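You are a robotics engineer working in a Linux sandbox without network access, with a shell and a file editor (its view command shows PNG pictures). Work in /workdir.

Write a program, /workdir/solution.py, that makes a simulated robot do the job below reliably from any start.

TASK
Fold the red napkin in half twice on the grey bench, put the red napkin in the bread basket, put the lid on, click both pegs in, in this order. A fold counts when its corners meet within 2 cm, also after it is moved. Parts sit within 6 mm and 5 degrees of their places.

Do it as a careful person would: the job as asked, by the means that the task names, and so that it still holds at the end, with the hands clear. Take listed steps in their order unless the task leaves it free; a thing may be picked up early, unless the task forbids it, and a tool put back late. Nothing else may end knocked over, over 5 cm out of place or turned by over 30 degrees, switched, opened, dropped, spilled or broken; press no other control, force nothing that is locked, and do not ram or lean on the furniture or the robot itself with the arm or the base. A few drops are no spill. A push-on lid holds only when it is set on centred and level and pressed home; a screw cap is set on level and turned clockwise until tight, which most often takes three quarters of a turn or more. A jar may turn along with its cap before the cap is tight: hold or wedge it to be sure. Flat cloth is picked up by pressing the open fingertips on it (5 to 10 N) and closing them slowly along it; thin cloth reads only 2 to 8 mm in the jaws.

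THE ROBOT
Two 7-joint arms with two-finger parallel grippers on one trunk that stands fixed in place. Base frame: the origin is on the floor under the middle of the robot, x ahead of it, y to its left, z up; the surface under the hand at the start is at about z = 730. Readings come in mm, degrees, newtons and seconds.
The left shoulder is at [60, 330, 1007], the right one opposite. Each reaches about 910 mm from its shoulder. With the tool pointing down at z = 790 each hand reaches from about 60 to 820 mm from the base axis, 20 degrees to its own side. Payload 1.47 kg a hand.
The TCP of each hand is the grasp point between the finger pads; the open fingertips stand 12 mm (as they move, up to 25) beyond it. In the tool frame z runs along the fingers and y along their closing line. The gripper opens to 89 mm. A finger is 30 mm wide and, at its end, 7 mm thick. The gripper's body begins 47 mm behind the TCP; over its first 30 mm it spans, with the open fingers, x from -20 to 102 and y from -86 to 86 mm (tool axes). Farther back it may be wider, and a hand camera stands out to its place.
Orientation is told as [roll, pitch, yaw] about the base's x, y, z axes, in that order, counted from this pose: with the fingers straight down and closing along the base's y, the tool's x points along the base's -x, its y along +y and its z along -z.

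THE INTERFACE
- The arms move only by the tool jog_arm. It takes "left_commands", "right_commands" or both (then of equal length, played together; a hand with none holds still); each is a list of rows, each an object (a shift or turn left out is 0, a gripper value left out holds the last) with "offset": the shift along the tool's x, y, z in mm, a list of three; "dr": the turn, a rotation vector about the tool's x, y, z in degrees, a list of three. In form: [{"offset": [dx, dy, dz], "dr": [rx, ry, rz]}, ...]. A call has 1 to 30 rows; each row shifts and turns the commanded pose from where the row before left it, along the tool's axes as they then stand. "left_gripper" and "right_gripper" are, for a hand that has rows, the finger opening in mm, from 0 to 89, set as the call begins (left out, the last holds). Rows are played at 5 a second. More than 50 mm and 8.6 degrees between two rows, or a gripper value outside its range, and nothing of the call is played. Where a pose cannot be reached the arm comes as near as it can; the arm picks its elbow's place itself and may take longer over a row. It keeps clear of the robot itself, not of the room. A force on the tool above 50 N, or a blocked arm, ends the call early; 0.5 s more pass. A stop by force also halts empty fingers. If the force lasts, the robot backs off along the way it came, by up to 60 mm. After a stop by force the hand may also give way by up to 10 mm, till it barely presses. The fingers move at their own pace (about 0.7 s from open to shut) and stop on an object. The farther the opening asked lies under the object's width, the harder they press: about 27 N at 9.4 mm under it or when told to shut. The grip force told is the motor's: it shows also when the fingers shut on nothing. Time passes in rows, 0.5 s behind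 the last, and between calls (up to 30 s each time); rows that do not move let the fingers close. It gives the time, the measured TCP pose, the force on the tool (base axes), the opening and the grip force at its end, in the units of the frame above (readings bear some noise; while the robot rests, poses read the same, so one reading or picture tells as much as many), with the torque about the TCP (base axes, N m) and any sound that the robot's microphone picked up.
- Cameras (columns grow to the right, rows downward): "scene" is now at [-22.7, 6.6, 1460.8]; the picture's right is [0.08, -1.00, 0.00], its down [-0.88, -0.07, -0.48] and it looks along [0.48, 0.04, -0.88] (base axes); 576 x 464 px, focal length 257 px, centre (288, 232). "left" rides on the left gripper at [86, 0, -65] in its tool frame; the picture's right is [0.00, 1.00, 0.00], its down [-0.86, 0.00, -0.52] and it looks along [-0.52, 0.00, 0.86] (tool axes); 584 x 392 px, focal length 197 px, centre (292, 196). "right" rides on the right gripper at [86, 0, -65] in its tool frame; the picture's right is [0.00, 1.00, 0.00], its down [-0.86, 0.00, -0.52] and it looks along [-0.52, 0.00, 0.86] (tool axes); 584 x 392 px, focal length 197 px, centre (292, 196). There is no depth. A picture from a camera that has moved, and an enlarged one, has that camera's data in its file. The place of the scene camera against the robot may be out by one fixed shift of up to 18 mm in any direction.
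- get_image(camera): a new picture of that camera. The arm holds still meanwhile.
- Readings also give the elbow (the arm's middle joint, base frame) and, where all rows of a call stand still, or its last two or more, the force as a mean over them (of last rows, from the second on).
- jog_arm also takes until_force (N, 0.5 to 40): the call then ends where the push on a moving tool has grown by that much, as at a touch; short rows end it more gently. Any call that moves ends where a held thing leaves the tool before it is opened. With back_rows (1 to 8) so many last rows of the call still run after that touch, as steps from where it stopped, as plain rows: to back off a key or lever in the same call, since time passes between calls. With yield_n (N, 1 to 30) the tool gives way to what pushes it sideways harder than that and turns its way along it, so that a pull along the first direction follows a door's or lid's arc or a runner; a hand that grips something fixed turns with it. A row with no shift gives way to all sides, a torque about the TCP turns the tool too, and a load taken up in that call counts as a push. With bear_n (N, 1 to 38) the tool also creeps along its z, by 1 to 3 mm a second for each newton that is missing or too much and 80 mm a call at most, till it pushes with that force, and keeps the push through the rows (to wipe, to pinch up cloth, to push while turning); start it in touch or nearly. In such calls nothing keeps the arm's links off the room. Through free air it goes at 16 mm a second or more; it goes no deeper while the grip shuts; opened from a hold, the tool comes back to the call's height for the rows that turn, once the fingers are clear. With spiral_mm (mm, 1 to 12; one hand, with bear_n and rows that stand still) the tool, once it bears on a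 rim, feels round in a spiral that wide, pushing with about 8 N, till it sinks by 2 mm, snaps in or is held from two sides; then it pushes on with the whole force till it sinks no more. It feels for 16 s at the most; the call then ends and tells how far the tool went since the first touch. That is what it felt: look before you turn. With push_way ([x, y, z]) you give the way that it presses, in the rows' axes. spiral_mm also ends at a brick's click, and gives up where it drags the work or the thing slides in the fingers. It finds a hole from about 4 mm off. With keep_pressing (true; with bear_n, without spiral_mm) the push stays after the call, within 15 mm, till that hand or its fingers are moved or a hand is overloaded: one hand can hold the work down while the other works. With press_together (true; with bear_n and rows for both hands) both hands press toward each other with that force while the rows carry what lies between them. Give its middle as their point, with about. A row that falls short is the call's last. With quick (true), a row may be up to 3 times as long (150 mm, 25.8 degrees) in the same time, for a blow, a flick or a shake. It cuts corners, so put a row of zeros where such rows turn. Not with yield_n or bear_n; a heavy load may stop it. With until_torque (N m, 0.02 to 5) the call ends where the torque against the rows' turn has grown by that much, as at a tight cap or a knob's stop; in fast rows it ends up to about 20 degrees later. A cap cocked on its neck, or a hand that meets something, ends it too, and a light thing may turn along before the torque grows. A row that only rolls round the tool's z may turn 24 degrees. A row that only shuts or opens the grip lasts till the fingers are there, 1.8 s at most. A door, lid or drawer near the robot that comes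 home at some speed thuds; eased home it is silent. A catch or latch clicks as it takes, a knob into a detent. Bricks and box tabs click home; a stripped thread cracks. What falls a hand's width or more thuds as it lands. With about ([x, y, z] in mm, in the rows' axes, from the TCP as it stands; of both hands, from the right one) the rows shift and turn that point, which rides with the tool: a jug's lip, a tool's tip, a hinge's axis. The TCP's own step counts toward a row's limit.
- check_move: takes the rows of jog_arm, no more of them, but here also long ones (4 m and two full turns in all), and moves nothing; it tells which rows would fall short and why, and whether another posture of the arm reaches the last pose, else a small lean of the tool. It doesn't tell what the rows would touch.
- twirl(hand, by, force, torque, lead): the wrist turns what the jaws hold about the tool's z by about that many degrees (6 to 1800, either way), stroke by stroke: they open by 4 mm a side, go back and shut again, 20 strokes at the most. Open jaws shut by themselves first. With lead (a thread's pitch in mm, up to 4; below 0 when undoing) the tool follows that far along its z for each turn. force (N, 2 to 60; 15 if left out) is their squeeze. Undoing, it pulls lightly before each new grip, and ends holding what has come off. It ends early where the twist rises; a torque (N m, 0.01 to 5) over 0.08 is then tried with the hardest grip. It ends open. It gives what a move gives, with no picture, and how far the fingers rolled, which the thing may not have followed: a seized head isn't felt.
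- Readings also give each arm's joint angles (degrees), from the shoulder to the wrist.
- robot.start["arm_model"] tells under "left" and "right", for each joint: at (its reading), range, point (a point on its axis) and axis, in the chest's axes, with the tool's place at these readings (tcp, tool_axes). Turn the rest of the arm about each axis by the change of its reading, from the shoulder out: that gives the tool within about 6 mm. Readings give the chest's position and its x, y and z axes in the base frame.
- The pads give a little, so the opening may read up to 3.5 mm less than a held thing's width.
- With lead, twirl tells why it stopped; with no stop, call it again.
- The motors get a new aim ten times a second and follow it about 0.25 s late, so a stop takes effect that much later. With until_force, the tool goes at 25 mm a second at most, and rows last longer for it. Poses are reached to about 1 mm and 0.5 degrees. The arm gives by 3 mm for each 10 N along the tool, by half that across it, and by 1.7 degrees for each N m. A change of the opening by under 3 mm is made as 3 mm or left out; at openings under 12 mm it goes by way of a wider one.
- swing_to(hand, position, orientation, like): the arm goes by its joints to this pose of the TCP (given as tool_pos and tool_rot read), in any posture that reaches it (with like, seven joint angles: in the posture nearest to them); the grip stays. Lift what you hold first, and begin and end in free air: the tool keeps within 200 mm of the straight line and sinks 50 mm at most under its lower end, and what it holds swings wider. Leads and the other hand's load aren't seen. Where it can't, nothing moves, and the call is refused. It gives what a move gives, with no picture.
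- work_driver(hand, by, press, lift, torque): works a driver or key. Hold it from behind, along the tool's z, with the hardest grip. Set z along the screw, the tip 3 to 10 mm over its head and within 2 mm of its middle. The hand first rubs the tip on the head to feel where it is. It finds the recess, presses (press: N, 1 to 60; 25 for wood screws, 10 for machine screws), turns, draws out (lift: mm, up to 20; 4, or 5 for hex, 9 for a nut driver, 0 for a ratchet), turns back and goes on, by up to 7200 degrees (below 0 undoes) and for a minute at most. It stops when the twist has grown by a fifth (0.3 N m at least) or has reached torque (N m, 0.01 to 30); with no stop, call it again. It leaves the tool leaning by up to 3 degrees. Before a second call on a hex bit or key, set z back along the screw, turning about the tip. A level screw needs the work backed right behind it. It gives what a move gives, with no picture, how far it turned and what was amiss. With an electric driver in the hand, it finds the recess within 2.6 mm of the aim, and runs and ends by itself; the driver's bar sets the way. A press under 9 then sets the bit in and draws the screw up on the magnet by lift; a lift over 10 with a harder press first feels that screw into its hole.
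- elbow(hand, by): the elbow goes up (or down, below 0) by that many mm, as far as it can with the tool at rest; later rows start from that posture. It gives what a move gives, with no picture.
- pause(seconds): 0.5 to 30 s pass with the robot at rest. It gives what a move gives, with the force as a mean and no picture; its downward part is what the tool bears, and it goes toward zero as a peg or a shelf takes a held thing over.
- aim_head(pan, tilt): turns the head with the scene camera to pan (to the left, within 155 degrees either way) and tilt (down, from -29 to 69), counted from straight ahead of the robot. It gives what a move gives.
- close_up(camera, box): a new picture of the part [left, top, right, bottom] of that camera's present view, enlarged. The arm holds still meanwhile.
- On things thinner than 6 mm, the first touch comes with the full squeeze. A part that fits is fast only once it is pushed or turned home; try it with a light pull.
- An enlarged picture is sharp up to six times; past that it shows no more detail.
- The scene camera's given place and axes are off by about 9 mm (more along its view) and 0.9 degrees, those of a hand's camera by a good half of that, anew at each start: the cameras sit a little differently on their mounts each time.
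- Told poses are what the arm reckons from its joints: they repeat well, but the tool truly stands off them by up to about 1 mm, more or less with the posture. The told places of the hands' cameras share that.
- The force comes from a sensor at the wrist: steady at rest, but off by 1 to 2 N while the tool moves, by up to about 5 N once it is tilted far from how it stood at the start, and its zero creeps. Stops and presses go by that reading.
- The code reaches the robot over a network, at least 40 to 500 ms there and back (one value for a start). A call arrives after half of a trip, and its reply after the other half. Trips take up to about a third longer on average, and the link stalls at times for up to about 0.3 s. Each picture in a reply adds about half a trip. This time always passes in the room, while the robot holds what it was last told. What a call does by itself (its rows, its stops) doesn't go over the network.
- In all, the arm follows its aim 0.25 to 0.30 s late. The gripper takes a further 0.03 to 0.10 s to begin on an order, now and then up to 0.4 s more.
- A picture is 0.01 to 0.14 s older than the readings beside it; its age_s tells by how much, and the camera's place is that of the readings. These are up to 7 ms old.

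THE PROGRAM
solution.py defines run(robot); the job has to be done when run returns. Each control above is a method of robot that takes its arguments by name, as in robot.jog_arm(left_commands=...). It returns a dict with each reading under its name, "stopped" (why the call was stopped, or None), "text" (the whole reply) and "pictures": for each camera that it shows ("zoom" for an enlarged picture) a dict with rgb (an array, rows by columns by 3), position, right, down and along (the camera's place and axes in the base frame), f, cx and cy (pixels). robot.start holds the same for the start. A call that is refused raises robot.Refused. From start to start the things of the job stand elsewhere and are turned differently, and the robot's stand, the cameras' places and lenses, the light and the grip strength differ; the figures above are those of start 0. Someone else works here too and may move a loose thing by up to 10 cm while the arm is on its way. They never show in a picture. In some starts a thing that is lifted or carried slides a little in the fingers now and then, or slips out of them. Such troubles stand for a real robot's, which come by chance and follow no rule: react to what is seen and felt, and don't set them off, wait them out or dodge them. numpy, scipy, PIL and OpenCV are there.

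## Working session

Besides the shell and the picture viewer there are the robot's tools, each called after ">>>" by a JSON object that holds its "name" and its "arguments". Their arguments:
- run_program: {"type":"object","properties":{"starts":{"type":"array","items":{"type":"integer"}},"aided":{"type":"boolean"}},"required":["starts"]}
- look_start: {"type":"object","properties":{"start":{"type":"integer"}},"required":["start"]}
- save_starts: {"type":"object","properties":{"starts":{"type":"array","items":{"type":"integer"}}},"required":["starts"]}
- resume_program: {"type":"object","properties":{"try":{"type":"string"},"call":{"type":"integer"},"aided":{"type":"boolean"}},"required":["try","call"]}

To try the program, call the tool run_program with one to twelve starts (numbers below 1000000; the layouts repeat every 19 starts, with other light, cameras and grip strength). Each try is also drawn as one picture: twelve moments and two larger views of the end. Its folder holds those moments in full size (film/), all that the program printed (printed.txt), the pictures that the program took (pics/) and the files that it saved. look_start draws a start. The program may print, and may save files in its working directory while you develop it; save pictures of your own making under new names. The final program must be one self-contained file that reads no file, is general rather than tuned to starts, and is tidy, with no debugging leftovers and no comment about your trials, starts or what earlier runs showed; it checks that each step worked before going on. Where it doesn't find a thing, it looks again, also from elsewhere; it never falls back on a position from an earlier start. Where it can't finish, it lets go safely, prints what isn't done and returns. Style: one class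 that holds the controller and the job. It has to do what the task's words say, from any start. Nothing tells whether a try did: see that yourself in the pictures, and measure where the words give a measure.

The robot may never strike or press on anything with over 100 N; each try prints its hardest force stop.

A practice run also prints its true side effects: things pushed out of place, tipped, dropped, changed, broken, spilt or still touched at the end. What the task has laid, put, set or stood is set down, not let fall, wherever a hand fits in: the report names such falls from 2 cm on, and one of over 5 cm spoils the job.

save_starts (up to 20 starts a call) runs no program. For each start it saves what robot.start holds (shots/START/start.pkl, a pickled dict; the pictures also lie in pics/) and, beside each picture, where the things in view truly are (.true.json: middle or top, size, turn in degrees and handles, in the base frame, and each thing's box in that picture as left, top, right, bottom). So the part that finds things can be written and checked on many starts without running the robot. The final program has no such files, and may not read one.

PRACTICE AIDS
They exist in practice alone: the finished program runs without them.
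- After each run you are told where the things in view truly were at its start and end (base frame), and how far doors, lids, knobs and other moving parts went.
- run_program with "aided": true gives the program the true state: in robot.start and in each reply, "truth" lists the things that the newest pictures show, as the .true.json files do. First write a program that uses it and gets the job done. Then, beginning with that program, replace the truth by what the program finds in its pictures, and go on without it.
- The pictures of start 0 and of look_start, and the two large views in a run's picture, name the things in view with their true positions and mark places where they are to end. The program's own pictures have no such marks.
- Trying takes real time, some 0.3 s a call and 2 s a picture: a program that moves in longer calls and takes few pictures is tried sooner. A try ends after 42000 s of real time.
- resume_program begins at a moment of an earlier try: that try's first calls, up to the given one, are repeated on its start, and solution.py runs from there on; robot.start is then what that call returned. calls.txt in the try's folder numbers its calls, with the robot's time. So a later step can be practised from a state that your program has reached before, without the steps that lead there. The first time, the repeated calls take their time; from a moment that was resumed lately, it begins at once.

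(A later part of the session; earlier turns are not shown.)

```bash
cd /workdir; cat src/f_cloth.py
```

```text
    # ------------------------------------------------------------ room for the napkin

    def plan_zone(self):
        """Choose where the napkin is spread, between the basket and the lid, and the way in which it enters the basket."""
        xy, near = self.bench_grid(4.).xy.reshape(-1, 2), self.wall - BENCH_DEPTH
        right = xy[weave_distance(xy, self.basket) < 0, 1].max()
        left = xy[weave_distance(xy, self.lid) < 0, 1].min()
        x, y = max(near + 185, 370 + near / 2), max(right + 195, min(0, left - 230))
        if self.rack and self.rack.centre[1] - 46 < y + 195:
            y = max(self.rack.centre[1] - 241, (right + self.rack.centre[1] - 46) / 2)
        self.zone = at((x, y))
        entries = [heading(self.basket.yaw + turn) for turn in (0, 90, 180, 270)]
        approach = lambda entry: np.array([self.basket.centre - u * entry + v * across(entry)
                                           for u in range(190, 370, 15) for v in range(-90, 91, 15)])
        self.entry = min(entries, key=lambda entry: norm(approach(entry).mean(0) - self.zone) + self.off_bench(approach(entry)))
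        self.lane = np.vstack([xy[(abs(xy[:, 1] - y) < 205) & (xy[:, 0] < x + 270)][::7], approach(self.entry)[:, :2]])

    def off_bench(self, points):
        """By how much points come too near to the bench's edge or to the wall."""
        return max(0, self.wall - BENCH_DEPTH + 15 - points[:, 0].min(), points[:, 0].max() - self.wall + 15)

    def view_napkin(self):
        """Map the napkin from above, wherever it lies."""
        centre = at(self.heap.mean(0)) if len(self.heap) else self.zone
        for _ in range(3):
            hand = hand_for(centre)
            other = HANDS[hand == 'left']
            self.travel({hand: self.viewpoint(hand, centre, 480), other: self.rest_pose(other)}, settle=2)
            view, grid = self.picture(hand, centre, 245), make_grid(centre, (290, 250), 1.2)
            napkin = map_napkin(view, grid)
            if napkin and napkin.whole:
                self.heap = grid.xy[napkin.mask][::40]
                self.note_pegs(view, grid)
                self.check_weaves(view, napkin)
                return napkin
            points = find_napkin(self.picture(hand), self.bench_grid())
            if not len(points):
                break
            centre = at((points.min(0) + points.max(0)) / 2)
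        raise RuntimeError('the napkin is not seen')

    def clear_zone(self, napkin):
        """Move one thing that is in the napkin's way, if there is any. Gives whether there was."""
        if weave_distance(self.lane, self.lid).min() < 0:
            spot = self.free_spot(['left'], 168, lambda xy: np.linalg.norm(xy - self.lid.centre[:2], axis=1), [self.lid], 135, 170)
            if spot is not None:
                self.measure_lid('left')
                self.carry_lid('left', spot)
                return True
        room = lambda peg, points: np.linalg.norm(points - peg.centre[:2], axis=1).min()
        pegs = [peg for peg in self.pegs if room(peg, self.lane) < 35 or room(peg, self.heap) < 50]
        if not pegs:
            return False
        peg = max(pegs, key=lambda peg: room(peg, self.heap))
        if room(peg, self.heap) < 32:
            self.uncover(napkin, peg)
            return True
        hand = 'left' if norm((peg.centre - SHOULDER['left'])[:2]) < 690 or peg.centre[1] > 0 else 'right'
        peg = self.examine(hand, peg)
        if not peg.whole:
            self.lay_peg(hand, peg)
            return True
        spot = self.free_spot([hand], 48, lambda xy: np.linalg.norm(xy - peg.centre[:2], axis=1), [peg], 80, 150)
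        if spot is None:
            raise RuntimeError('there is no room for a peg')
        self.move_peg(hand, peg, spot)
        return True

    def uncover(self, napkin, peg):
        """Lift the napkin off a peg that it touches."""
        away = unit(napkin.centre - at(peg.centre))
        inner = self.heap[np.linalg.norm(self.heap - peg.centre[:2], axis=1) > 55]
        place = at(inner[np.argmin(np.linalg.norm(inner - (peg.centre + 45 * away)[:2], axis=1))])
        hand = 'left' if place[1] > -20 else 'right'
        pose = min((self.cloth_pose(hand, place, bearing(away) + turn) for turn in (0, 180)), key=lambda pose: self.strain(hand, pose, 50))
        self.make_room(hand, place)
        self.pinch({hand: pose}, 50, 8)
        pull = 95 * away
        pull[0] = max(pull[0], min(0, self.wall - BENCH_DEPTH + 150 - place[0]))
        self.go({hand: [shifted(pose, UP * height + share * pull) for height, share in ((60, .25), (60, .9), (25, 1))]}, step=25.)
        self.let_go(hand, 60, 90.)

    # ------------------------------------------------------------ holding cloth

    def cloth_pose(self, hand, place, yaw, leans=(), uneven=1.):
        """A pose with both fingertips about level that leans at least as far as each of leans says."""
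        pose = self.aim(hand, place, yaw, 50, uneven)
        lean = pose.lean
        for least in leans:
            lean = lean + max(0, norm(least) - lean @ unit(least)) * unit(least)
        return make_pose(place, pose.yaw, lean)

    def press(self, poses, opening, force):
        """Set the fingertips on the napkin and bear on it."""
        low = {hand: skimming(pose, opening, 2) for hand, pose in poses.items()}
        self.travel({hand: shifted(pose, UP * 22) for hand, pose in low.items()}, grip=opening, height=95.)
        self.move(low, step=6., until_force=force)
        for _ in range(5):
            self.hold(poses, 2, bear_n=force)
            if all(self.force(hand)[2] > force / 2 for hand in poses):
                break

    def pinch(self, poses, opening, force):
        """Press the open fingertips on the napkin and close them along it."""
        self.press(poses, opening, force)
        if self.hold(poses, 1, grip=0, bear_n=force, limit=True):
            self.hold(poses, 1, grip=0, bear_n=force)
        self.taken.update(poses)
        self.move({hand: shifted(self.pose(hand), UP * 12) for hand in poses})
        if not all(.6 < self.opening(hand) < 17 for hand in poses):
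            raise RuntimeError('the napkin was not caught')

    def pair_poses(self, centre, height, gap, askew, turn=0., pitch=0., uneven=40.):
        """Both hands side by side about centre, facing along turn, the fingers pitched that way.

        They close across the line between them, cameras outside, but for the turn that askew gives for each.
        """
        ways = {hand: -SIDE[hand] * heading(turn + 90) for hand in HANDS}
        return {hand: self.cloth_pose(hand, at(centre - way * gap / 2, height), bearing(way) + askew[hand],
                                      [lean_apart(gap) * way, pitch * heading(turn)], uneven) for hand, way in ways.items()}

    def both(self, stations, **options):
        """Take both hands through pairs of poses."""
        self.go({hand: [station[hand] for station in stations] for hand in HANDS}, within=25., **options)

    # ------------------------------------------------------------ spreading the napkin

    def pair_grips(self, holds, inset):
        """Ways for both hands to take two holds, so far inside the edge, with their costs."""
        places = [hold.place if hold.inward is None else hold.place + min(10 + inset, 30) * hold.corner * hold.way + inset * hold.inward
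                  for hold in holds]
        line = places[0] - places[1]
        turn, gap = wrap(bearing(line) - 90), norm(line)
        if abs(turn) > 105 or min(place[0] for place in places) < self.wall - BENCH_DEPTH + 15:
            return
        for flipped in [()] + [('left',), ('right',)] * (gap > 225) + [HANDS] * (gap > 290):
            cost, poses, turned = .2 * max(0, abs(turn) - 55) + 3 * len(flipped), {}, {}
            for hand, hold, place in zip(HANDS, holds, places):
                turned[hand] = -SIDE[hand] * 180 * (hand in flipped)
                square, middle = 180 + SIDE[hand] * 90 + turn, bearing(outward(hand, place)) + 180
                bent, most = wrap(bearing(hold.way) - square), np.clip(gap - 110, 15, 65)
                yaw = np.clip(square + np.clip(bent, -most, most) + turned[hand], middle - 160, middle + 160)
                poses[hand] = self.cloth_pose(hand, place, yaw, [lean_apart(gap) * heading(yaw - turned[hand])])
                cost += .5 * abs(square + bent + turned[hand] - yaw) + self.strain(hand, shifted(poses[hand], UP * 3), 50)
                cost += 3 * max(0, abs(square - turn + turned[hand] - 180 + SIDE[hand] * 30) - 160)
            left, right = (hull(poses[hand], 50) @ unit(line) for hand in HANDS)
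            cost += 5 * max(0, 10 - left.min() + right.max())
            spare = sum(min(10 + inset, 30) if hold.corner else 17 for hold in holds)
            yield cost, SimpleNamespace(poses=poses, askew=turned, reach=NAPKIN - 4 - spare, edge=holds[0].inward is not None)

    def choose_holds(self, napkin, pairs, inset):
        """The best grip on a pair of holds, if any, and the way along x to lay the napkin with the same face down.

        An edge that led the last time is passed over. Chance helps after many passes.
        """
        choices = []
        for merit, holds in sorted(pairs, key=lambda pair: -pair[0])[:25]:
            merit += 20 * (self.passes > 4) * self.chance.random()
            for a, b in (holds, holds[::-1]):
                way = 1 if (napkin.centre - a.place) @ across(a.place - b.place) > 0 else -1
                again = way == self.way and unit(a.place - b.place)[1] > .8
                choices += [(merit - cost - 25 * again, grip, way) for cost, grip in self.pair_grips((a, b), inset)]
        return max(choices, key=lambda choice: choice[0])[1:] if choices else (None, 0)

    def spread(self, napkin, pairs, top_only=False, flip=False):
        """Lift the napkin with both hands, draw it taut and lay it out with a long drag.

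        A pinch astride the edge takes all layers there; one that is set inside it takes only the top layer.
        """
        inset = 38 if top_only else 10
        grip, way = self.choose_holds(napkin, pairs, inset)
        self.passes += 1
        if grip is None:
            return self.fetch_napkin(napkin)
        gap = norm(grip.poses['left'].tip - grip.poses['right'].tip)
        pair = lambda x, height, gap: self.pair_poses(vec(x, self.zone[1], 0), height, gap, grip.askew)
        length, far = NAPKIN - 10 + 35 * (gap < 230), min(790, self.wall - 110)
        near = self.wall - BENCH_DEPTH + (20 + inset if grip.edge and gap > 270 else 150)
        way = 1 if far - near < NAPKIN - 30 else -way if flip else way
        end = max(self.zone[0] + (190 if grip.edge else 150) * way, near)
        start, top = np.clip(end - way * (length + 70), 270, far), length + 20
        self.pinch(grip.poses, 50, 8)
        lifted = pair(start, top, gap)
        stations = [{hand: self.hover(hand, self.pose(hand), 50, 0) for hand in HANDS}]
        for share in (.25, .5, .75):
            poses = {hand: between(stations[0][hand], lifted[hand], share) for hand in HANDS}
            apart = poses['left'].tip - poses['right'].tip
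            poses = {hand: shifted(pose, SIDE[hand] * (gap * unit(apart) - apart) / 2) for hand, pose in poses.items()}
            back = max((self.hover(hand, pose, 0, 0).tip - pose.tip for hand, pose in poses.items()), key=norm)
            stations.append({hand: self.hover(hand, shifted(pose, back), 0, 0) for hand, pose in poses.items()})
        self.heap, self.way = self.zone[None, :2], way
        self.both(stations + [lifted], step=35.)
        if gap < grip.reach - 8 and all(self.opening(hand) > .6 for hand in HANDS):
            self.move(pair(start, top, grip.reach + 6), step=10., until_force=3.5)
            gap = min(norm(self.pose('left').tip - self.pose('right').tip) - 3, grip.reach)
        else:
            self.hold(HANDS, 4)
        path = (start + way * 50, top - 35), (start + way * (top - 60), 45), (end, 14)
        self.both([pair(x, height, gap) for x, height in path], step=35.)
        self.hold(HANDS, 1, grip=60)
        self.both([pair(end + way * 10, 70, gap)])
        self.last = 'spread'

    def smooth(self, napkin, way):
        """Press on one edge of the napkin and draw it that way along x, which rolls out what lies folded under it."""
        inner = napkin.grid.xy[morph(napkin.mask, cv2.MORPH_ERODE, 14 / napkin.grid.step)]
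        ends = {hand: inner[np.argmax(inner @ vec(way, SIDE[hand] * .5))] for hand in HANDS}
        line = ends['left'] - ends['right']
        places = {hand: inner[np.argmin(np.linalg.norm(inner - ends[hand] + SIDE[hand] * .12 * line - vec(5 * way, 0), axis=1))] for hand in HANDS}
        line, middle = at(places['left']) - at(places['right']), at(places['left'] + places['right']) * vec(.5, .5, 1)
        goal = middle + vec(100 * way, np.clip(self.zone[1] - napkin.centre[1], -20, 20), 0)
        goal[0] = np.clip(goal[0], max(self.wall - BENCH_DEPTH + 20, 290), min(self.wall - 100, 830))
        pair = lambda middle, line: self.pair_poses(middle, 0, norm(line), dict.fromkeys(HANDS, 0), bearing(line) - 90)
        first, last = pair(middle, line), pair(goal, norm(line) * unit(line * vec(.4, 1, 0)))
        if line[1] < 130 or abs(line[0]) > 90 or any(self.strain(hand, poses[hand], 0) > 30 for poses in (first, last) for hand in HANDS):
            return
        self.press(first, 0, 4)
        self.move({hand: shifted(self.pose(hand), last[hand].tip - first[hand].tip) for hand in HANDS}, step=12., bear_n=4)
        self.go({hand: self.hover(hand, self.pose(hand), 50, 0) for hand in HANDS}, within=25.)
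        self.heap = self.zone[None, :2]

    def curl(self, napkin, out):
        """How high the spread napkin's corner that points along out stands, judged by a second, slanting look."""
        tip = farthest(napkin, out)
        over = tip - 210 * out
        hand = hand_for(over)
        yaw = min((bearing(out) + 90, bearing(out) - 90), key=lambda yaw: wrist_yaw(hand, over, yaw)[1])
        self.make_room(hand, over + vec(0, -SIDE[hand] * 100, 0))
        self.travel({hand: self.viewpoint(hand, over, 190, yaw, 20.)}, settle=2)
        view = self.picture(hand, tip, 80)
        slanted = map_napkin(view, make_grid(tip - 25 * out, 90, 1.2))
        if slanted is None:
            raise RuntimeError("the napkin's corner is not seen")
        slopes = [(tip - place) @ out / (place[2] - BENCH_Z) for place in (view.place, napkin.seen_from)]
        return 2 + (farthest(slanted, out) - tip) @ out / (slopes[0] - slopes[1])

    # ------------------------------------------------------------ folding

    def crowding(self, points):
        """How badly cloth at these points would meet things or leave the bench (0: not at all)."""
        return 4 * max(15 - self.clearance(points).min(), self.off_bench(points))

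    def lay_fold(self, poses, wanted, turn, askew, pitch):
        """Lift the napkin by the ridge that both hands hold, and lay both halves down together.

        The fold leads, against the way turn, and the napkin's middle ends near the place wanted.
        """
        def laid(goal, along, height, share=1.):
            return self.pair_poses(goal - along * heading(turn), height, gap, askew, turn, pitch * share)

        def cost(goal):
            stations = laid(goal, -140, 170, .4), laid(goal, -5, 45), laid(goal, end, low), laid(goal, 95, low, .7)
            return (.1 * norm(goal - wanted) + self.crowding(goal + swept)
                    + sum(self.strain(hand, pose, wide) for poses in stations for hand, pose in poses.items()))

        left, right = (at(poses[hand].tip) for hand in HANDS)
        gap, centre, first = norm(left - right), (left + right) / 2, wrap(bearing(left - right) - 90)
        wide, hang, end = 44 - pitch / 3.5, (NAPKIN - RIDGE) / 2, 88 - RIDGE / 2
        low = max(10, 7 + max(BENCH_Z - hull(pose, wide)[:, 2].min() for pose in laid(wanted, end, 0).values()))
        swept = np.array([u * heading(turn) + v * (gap / 2 + 25) * heading(turn + 90)
                          for u in range(-90, 140, 20) for v in np.linspace(-1, 1, 15)])
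        goal = min((wanted + vec(x, y, 0) for x in range(-100, 61, 20) for y in range(-60, 61, 20)), key=cost)
        start = goal + 140 * heading(turn)
        stations = [self.pair_poses(centre + share * (start - centre), hang + 34, gap, askew, first + share * (turn - first))
                    for share in (0, .33, .67, 1)]
        self.heap = goal[None, :2]
        self.both([{hand: shifted(pose, UP * 100) for hand, pose in poses.items()}] + stations, step=25., settle=4)
        self.hanging()
        path = (-135, hang + 14, .4), (-85, hang - 16, .7), (end - 70, 45), (end - 25, max(30, low)), (end, low)
        self.both([laid(goal, *step) for step in path], step=25.)
        self.hold(HANDS, 1, grip=wide)
        self.both([laid(goal, 95, low, .7), laid(goal, 105, 80, .3)], step=20.)

    def hanging(self):
        if min(self.opening(hand) for hand in HANDS) < .6:
            raise RuntimeError('the napkin slipped out')

    def ridge_poses(self, left, right, askew):
        """Both hands closing across the line through two places on the bench."""
        return self.pair_poses((left + right) / 2, 0, norm(left - right), askew, wrap(bearing(left - right) - 90), uneven=0.)

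    def fold_once(self, middles):
        """Pinch up the middle line of the spread napkin and fold it there."""
        askew = {'left': -180, 'right': 0}
        ahead = across(middles['left'].way)
        poses = self.ridge_poses(*(middles[hand].place + 20 * middles[hand].way + 1.5 * ahead for hand in HANDS), askew)
        self.pinch(poses, RIDGE, 8)
        self.lay_fold(poses, self.zone + vec(10, 0, 0), FIRST_FOLD, askew, 0)

    def unpinch(self, height):
        """Set down the ridge that the right hand holds so high, and spread it again."""
        self.move({'right': shifted(self.pose('right'), -UP * height)}, step=4., until_force=6)
        self.hold(['right'], 2, bear_n=10)
        self.hold(['right'], 4, grip=RIDGE, bear_n=10)

    def pinch_fold(self, pose, way):
        """Pinch both layers of the halved napkin where they are joined; a pinch that takes only one is spread again."""
        for outward_by in (0, 2, -3):
            self.pinch({'right': shifted(pose, -outward_by * way)}, RIDGE, 12)
            if self.opening('right') > 2.6:
                return
            self.unpinch(12)
        raise RuntimeError('only one layer of the napkin was caught')

    def fold_again(self, napkin):
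        """Fold the halved napkin across its middle.

        A pinch takes both layers only where they are joined. So the right hand pinches the fold and draws
        it aside, which raises a ridge in both layers, and the left hand closes on that ridge farther along.
        """
        centre, way, _ = bounding_box(napkin, FIRST_FOLD)
        fold, askew = edge_middle(napkin, centre, -way) + 17 * way, dict.fromkeys(HANDS, 0)
        poses = self.ridge_poses(fold + RIDGE_GAP * way, fold, askew)
        self.make_room('right', fold)
        self.pinch_fold(poses['right'], way)
        eased = make_pose(poses['right'].tip + UP * 15, poses['right'].yaw, poses['right'].lean - 8 * way)
        self.go({'right': [eased, shifted(eased, -DRAW * way)]}, step=10.)
        poses = {hand: shifted(pose, -DRAW * way) for hand, pose in poses.items()}
        self.travel({'left': skimming(poses['left'], 0, 40)}, grip=RIDGE, height=90.)
        for height in (10, 6):
            self.go({'left': skimming(poses['left'], 0, height)}, step=12., grip=RIDGE, settle=2)
            self.hold(['left'], 1, grip=0)
            if 2.5 < self.opening('left') < 8:
                self.taken.update(poses)
                return self.lay_fold(poses, self.zone + vec(85, 0, 0), 0, askew, 40)
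        self.let_go('left', RIDGE)
        self.unpinch(15)
        raise RuntimeError('the ridge in the napkin was missed')

    # ------------------------------------------------------------ into the basket, and out of it

    def scoop(self, pose, out):
        """Push the napkin's edge up against the inner finger, which stands still at pose.

        The hand tilts as it closes, so that the outer finger stays on the bench. A poor hold is spread again.
        """
        def posed(width):
            tilt = np.degrees(np.arcsin(STACK / (max(width, 24) + 7)))
            return make_pose(pose.tip + max(width, 6) / 2 * out, pose.yaw, pose.lean - tilt * out)

        def slide(width, step):
            goal = posed(width)
            goal.tip[2] = self.pose('right').tip[2]
            self.move({'right': goal}, step, width, settle=1, bear_n=12)

        self.press({'right': posed(SCOOP + 6)}, SCOOP + 6, 12)
        for width in np.arange(26, SCOOP, 12)[::-1]:
            slide(width, 10.)
        slide(0, 3.)
        self.move({'right': shifted(self.pose('right'), UP * 12)}, settle=1)
        if not 2.2 < self.opening('right') < 15:
            self.move({'right': shifted(self.pose('right'), -UP * 12)}, step=4., until_force=6)
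            slide(SCOOP + 6, 5.)
            raise RuntimeError('not all layers of the napkin were caught')
        self.taken['right'] = posed(0)

    def put_napkin(self, napkin):
        """Take the twice folded napkin by its last fold, which holds all layers, and draw it over a side of the basket into it."""
        centre, way, _ = bounding_box(napkin, 0)
        out, basket = -way, self.basket.centre
        self.entry = entry = heading(bearing(self.entry) + wrap(self.basket.yaw - bearing(self.entry), 90))
        place, turn = edge_middle(napkin, centre, out) - SCOOP * out, wrap(bearing(entry) - bearing(out))
        arm = norm(place - centre)
        easiest = 180 + (bearing(outward('right', place)) + bearing(outward('right', basket)) - turn) / 2
        yaw = easiest + wrap(bearing(out) + 90 - easiest, 180)
        pick, ready = self.cloth_pose('right', place, yaw, uneven=0.), basket - (200 + arm) * entry

        def stations(path):
            return [make_pose(tip, pick.yaw + turned, self.cloth_pose('right', tip, yaw + turned, [lean * entry], 40.).lean)
                    for tip, turned, lean in path]

        def middle(share):
            return centre + 90 * share * (1 - share) * out + share ** 2 * (ready - centre)

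        self.make_room('right', place)
        self.scoop(pick, out)
        self.go({'right': stations((at(middle(share) + arm * heading(bearing(out) + share * turn), 22), share * turn, 0)
                                   for share in np.linspace(0, 1, 9))}, step=22.)
        self.heap = basket[None, :2]
        path = (-185, 85, 0), (-110, 95, 0), (-40, 75, 0), (30, 50, 5), (110 - SCOOP, 25, 10), (95 - SCOOP, 10, 10)
        self.go({'right': stations((at(basket + along * entry, height), turn, lean) for along, height, lean in path)}, step=22.)
        self.let_go('right', 40, 90.)

    def stowed_miss(self):
        """About how far the corners of the napkin in the basket lie from each other."""
        centre = at(self.basket.centre, 10)
        napkin = map_napkin(self.look('right', centre, 170, 400), make_grid(centre, 190, 1.2), 10.)
        inside = napkin and box_distance(napkin.outline, centre, self.basket.yaw, (BASKET_INNER, BASKET_INNER)).max() < 8
        return fold_miss(napkin, -self.entry, 2) if inside else np.inf

    def fetch_napkin(self, napkin):
        """Bring a napkin that lies in or on the basket back to the bench."""
        inner = napkin.grid.xy[morph(napkin.mask, cv2.MORPH_ERODE, 12 / napkin.grid.step)][::7]
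        depth = box_distance(inner, self.basket.centre, self.basket.yaw, (BASKET_INNER, BASKET_INNER))
        place = at(inner[np.argmax(np.minimum(abs(depth + 10), 70) - 20 * (depth > 0) + .02 * inner[:, 1])])
        inside = weave_distance(place, self.basket) < 0
        poses = [self.cloth_pose('right', at(place, 4 * inside), self.basket.yaw + turn) for turn in (0, 90, 180, 270)]
        pose = min(poses, key=lambda pose: self.strain('right', shifted(pose, UP * 3), 50, [self.basket] * int(inside))
                   + .1 * wrist_yaw('right', place, pose.yaw)[1])
        self.make_room('right', self.zone + vec(0, 60, 0))
        self.pinch({'right': pose}, 50, 8)
        self.taken['right'] = self.cloth_pose('right', self.zone, pose.yaw)
        stations = [self.hover('right', pose, 150, 0), self.aim('right', at(self.zone + vec(100, -40, 0), 330), pose.yaw),
                    self.aim('right', at(self.zone + vec(60, 0, 0), 200), pose.yaw), self.aim('right', at(self.zone - vec(70, 0, 0), 18), pose.yaw)]
        self.heap = self.zone[None, :2]
        self.go({'right': stations}, step=30., within=25.)
        self.let_go('right', 60, 90.)
```

```bash
cd /workdir; cat src/g_job.py; cat dev/m4.py; cat dev/mb.py
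```

```text
    # ------------------------------------------------------------ the job

    def advance_napkin(self):
        """Look at the napkin and do what it needs next. Gives whether it lies folded in the basket."""
        self.ease_arms()
        napkin, last, self.last = self.view_napkin(), self.last, None
        limit, open_way = min(18 + self.redone, 21), heading(FIRST_FOLD * (self.folds == 1))
        if weave_distance(self.heap, self.basket).min() < -12:
            self.stowed = self.folds == 2 and self.stowed_miss() < limit + 1
            if not self.stowed:
                self.redone, self.folds = self.redone + 1, 0
                self.fetch_napkin(napkin)
        elif not self.folds:
            self.prepare_napkin(napkin, last)
        elif fold_miss(napkin, open_way, self.folds) > limit:
            side, self.redone, self.folds = heading(FIRST_FOLD if self.folds == 1 else 45), self.redone + 1, 0
            self.spread(napkin, find_holds(napkin, side), top_only=True)
        elif self.folds == 1:
            self.fold_again(napkin)
            self.folds = 2
        else:
            self.locate('right', self.basket)
            self.put_napkin(napkin)
        return self.stowed

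    def prepare_napkin(self, napkin, last):
        """Take one step toward a napkin that lies flat on a clear bench, and fold it once when it does."""
        if self.clear_zone(napkin):
            return
        middles, ear, area = find_middle_line(napkin), find_dog_ear(napkin), napkin.area / NAPKIN ** 2
        if middles:
            top = unit(middles['left'].way + across(middles['left'].way))
            curled = next((out for out, most in ((top, 7.5), (-top, 12)) if self.curl(napkin, out) > most + 1.5 * self.flips), None)
            if curled is None:
                self.fold_once(middles)
                self.folds, self.passes, self.area, self.way = 1, 0, .5, None
            else:
                self.flips += 1
                self.spread(napkin, corner_holds(napkin, curled), flip=True)
        elif last == 'spread' and area > .6:
            self.smooth(napkin, -self.way)
        elif ear is not None:
            self.spread(napkin, corner_holds(napkin, ear), flip=self.curl(napkin, ear) > 9 or self.passes > 5 and self.chance.random() < .4)
        else:
            before, self.area = self.area, area
            self.spread(napkin, find_holds(napkin), top_only=area < min(.7, before + .06))

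    def put_lid(self):
        """Bring the lid onto the basket, by way of a place that both hands reach. Gives whether it is seated."""
        self.heap = self.lane = np.zeros((0, 2))
        self.ease_arms()
        if self.lid.level > TAB_TOP:
            self.measure_lid('right')
            self.basket.centre, self.basket.yaw = self.lid.centre, self.lid.yaw
            self.seats = [at(hole, BLOCK_TOP) for hole in self.lid.holes]
            return True
        if norm((self.lid.centre - SHOULDER['right'])[:2]) > 690:
            self.measure_lid('left')
            self.carry_lid('left', self.lid_spot(), self.basket.yaw)
        else:
            if not self.locate('right', self.basket):
                raise RuntimeError("the basket's holes are not seen")
            self.measure_lid('right')
            self.carry_lid('right', self.basket.centre, self.basket.yaw, BLOCK_TOP)
        return False

    def click_peg(self, index):
        """Stand a peg in a hole, unless one stands there, and click it home."""
        self.ease_arms()
        if not (self.mishaps and not self.holding('right') and self.peg_stands(index)):
            self.stand_peg(index)
        proud = self.press_peg(index)
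        if not (self.snapped and proud < 4 or self.pull_peg(index) and proud < 2):
            raise RuntimeError('the peg does not click in')
        self.snapped = False
        return True

    def put_back(self, hands):
        """Set down what these hands hold, where they took it, and open them."""
        homes = {hand: self.taken[hand] for hand in hands if hand in self.taken and self.opening(hand) > .6}
        self.taken = {hand: pose for hand, pose in self.taken.items() if hand not in hands}
        if homes:
            self.travel({hand: shifted(pose, UP * 24) for hand, pose in homes.items()}, height=130.)
            self.move({hand: shifted(pose, UP * 1) for hand, pose in homes.items()}, step=5., until_force=4)
        self.hold(hands, 1, grip={hand: min(max(self.opening(hand) + 18, 40), 89) for hand in hands})
        self.go({hand: self.hover(hand, self.pose(hand), 60, 60) for hand in hands}, step=25., within=40.)

    def recover(self):
        """Empty the hands, but for a peg that is ready for its hole, and map the bench anew."""
        self.peg_ready = self.peg_ready and self.holding('right')
        if self.mount:
            self.put_back(HANDS[:1] if self.peg_ready else HANDS)
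            self.rest(*HANDS)
            self.ease_arms()
        else:
            self.calibrate()
            for hand in HANDS:
                self.straighten(hand)
        self.survey((0, -50, 40)[self.mishaps % 3])
        if not self.stowed:
            self.plan_zone()
        self.lost = False

    def work(self, step, rounds):
        """Repeat a step till it says that its part is done, and recover from what goes wrong. Gives whether it is."""
        self.mishaps = 0
        for _ in range(rounds):
            try:
                if self.lost:
                    self.recover()
                if step():
                    return True
            except (RuntimeError, self.robot.Refused) as trouble:
                print('Trying again:', trouble)
                self.lost, self.mishaps = True, self.mishaps + 1
        return False

    def run(self):
        parts = [('fold the napkin twice and put it in the basket', self.advance_napkin, 90), ('put the lid on', self.put_lid, 14),
                 ('click the first peg in', lambda: self.click_peg(0), 8), ('click the second peg in', lambda: self.click_peg(1), 8)]
        while parts and self.work(*parts[0][1:]):
            parts.pop(0)
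        try:
            if parts:
                self.put_back(HANDS)
            self.rest(*HANDS)
        except (RuntimeError, self.robot.Refused) as trouble:
            print('The hands are not drawn back:', trouble)
        print('Not done: ' + '; '.join(part[0] for part in parts) if parts else 'The job is done.')


def run(robot):
    Job(robot).run()

def fold_again(self, napkin):
    n = start_no(); final, (lift, ease) = (22, 34, 46)[n % 3], ((15, 8), (5, 0))[n // 3 % 2]; log('RES === draw', final, 'lift', lift)
    centre, way, _ = bounding_box(napkin, FIRST_FOLD)
    fold, askew = edge_middle(napkin, centre, -way) + 17 * way, dict.fromkeys(HANDS, 0)
    poses = self.ridge_poses(fold + RIDGE_GAP * way, fold, askew)
    self.make_room('right', fold); slack(self, 'flat', fold, way)
    self.pinch_fold(poses['right'], way)
    eased = make_pose(poses['right'].tip + UP * lift, poses['right'].yaw, poses['right'].lean - ease * way)
    self.go({'right': eased}, step=10.)
    over = skimming(poses['left'], 0, 50)
    self.travel({'left': over}, grip=56, height=90.); slack(self, 'd0', fold, way)
    for draw in (22, 34, 46):
        if draw <= final:
            self.go({'right': shifted(eased, -draw * way), 'left': shifted(over, -draw * way)}, step=10., settle=1); slack(self, 'd%d' % draw, fold, way)
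            tips(self, 'd%d' % draw, ['left'])
    poses = {hand: shifted(pose, -final * way) for hand, pose in poses.items()}
    self.go({'left': skimming(poses['left'], 0, 6 + final / 15)}, step=12., grip=56, settle=2); tips(self, 'open', ['left'])
    self.hold(['left'], 1, grip=0); tips(self, 'ridge', ['left']); log('RES === ridge', self.opening('right'), self.opening('left')); slack(self, 'shut', fold, way)
    if 2.5 < self.opening('left') < 15:
        self.taken.update(poses)
        return self.lay_fold(poses, self.zone + vec(85, 0, 0), 0, askew, 40)
    self.let_go('left', RIDGE)
    self.unpinch(lift)
    raise RuntimeError('the ridge in the napkin was missed')
Job.fold_again = fold_again
LIMIT, ONLY_NAPKIN = 30, True
def main(job):
    global JOB
    JOB = job; job.run()
T0 = time.time()
def print(*a): log('RES PRINT', *a); builtins.print(*a)
class Enough(Exception): pass
JOB = None
def true_err(folds):
    t = truth(JOB, 'red napkin')
    if not t: return -1
    D = spatial.distance.squareform(spatial.distance.pdist(np.array(t[0]['own_corners'])))
    return np.sort(D, 1)[:, 1].max() if folds == 1 else D.max()
_fold_miss = fold_miss
def fold_miss(napkin, way, folds):
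    m = _fold_miss(napkin, way, folds); kind = 'stowed' if getattr(JOB, '_in', 0) else ('half', 'quarter')[folds - 1]
    keep(JOB, kind, basket=JOB.basket, way=way); mark(JOB, kind + str(JOB.robot.n))
    log('RES ===', kind, 'true', int(true_err(folds)), 'seen', round(min(m, 99))); return m
_stowed = Job.stowed_miss
def _sm(job):
    job._in = 1
    try: return _stowed(job)
    finally: job._in = 0
Job.stowed_miss = _sm
_curl = Job.curl
def _cu(job, nap, out):
    t = truth(job, 'red napkin'); mark(job, 'flat%d' % job.robot.n); h = _curl(job, nap, out); keep(job, 'curl', out=out)
    if t:
        Q = np.array(t[0]['own_corners']); k = int(np.argmax(Q @ out)); log('RES === curl', 'c%d' % k, 'true', int(Q[k, 2] - 730), 'seen', round(h))
    return h
Job.curl = _cu
_view_napkin = Job.view_napkin
def _vn(job):
    if time.time() - T0 > (LIMIT + 10 * (job.folds > 0)) * 60: raise Enough()
    nap = _view_napkin(job); keep(job, 'p%d' % job.passes + {'spread': '', None: 's'}[job.last] if not job.folds else 'f%d' % job.folds); return nap
Job.view_napkin = _vn
_spread = Job.spread
def _sp(job, nap, *a, **k):
    if k.get('top_only') or 'flip' in k: log('RES', 'TOP' if k.get('top_only') else 'FLIP' if k['flip'] else 'EAR')
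    return _spread(job, nap, *a, **k)
Job.spread = _sp
_hanging = Job.hanging
def _hg(job):
    where(job, 'hanging'); _hanging(job)
Job.hanging = _hg
_move = Job.move
def _mv(job, *a, **k):
    import sys
    name = sys._getframe(1).f_code.co_name; r = _move(job, *a, **k)
    if name == 'scoop' and k == {'settle': 1}:
        tips(job, 'scoop'); log('RES === scoop', job.opening('right'), 'err', int(spatial.distance.pdist(own(job)).max()))
    return r
Job.move = _mv
_go = Job.go
def _pl(job, *a, **k):
    import sys
    name = sys._getframe(1).f_code.co_name; r = _go(job, *a, **k)
    if name == 'put_napkin':
        Q = own(job); log('RES === moved', int(spatial.distance.pdist(Q).max()) if Q is not None else -1)
        rgb = job.robot.last['pictures']['scene']['rgb']; cv2.imwrite('moved_%d.png' % job.robot.n, np.asarray(rgb)[:, :, ::-1])
    return r
Job.go = _pl
_work = Job.work
def _wk(job, *a):
    ok = _work(job, *a); mark(job, 'part%d' % job.robot.n); log('RES part', ok, 'min', round((time.time() - T0) / 60))
    if ONLY_NAPKIN: raise Enough()
    return ok
Job.work = _wk

def slack(job, tag, origin, way):
    Q = own(job) - origin; u, v = Q @ way, Q @ across(way)
    pick = lambda limp, side: next((k for k in range(4) if k % 2 == limp and v[k] * side > 0), 0)
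    T, B = (pick(0, 1), pick(1, -1)), (pick(1, 1), pick(0, -1))
    log('RES ===', tag, 'T', int(340 - v[T[0]] + v[T[1]]), int((v[T[0]] + v[T[1]]) / 2), 'B', int(340 - v[B[0]] + v[B[1]]), int((v[B[0]] + v[B[1]]) / 2),
        'top', truth(job, 'red napkin')[0]['top_z'] - 730, 'u', u[list(T + B)].astype(int).tolist())
```

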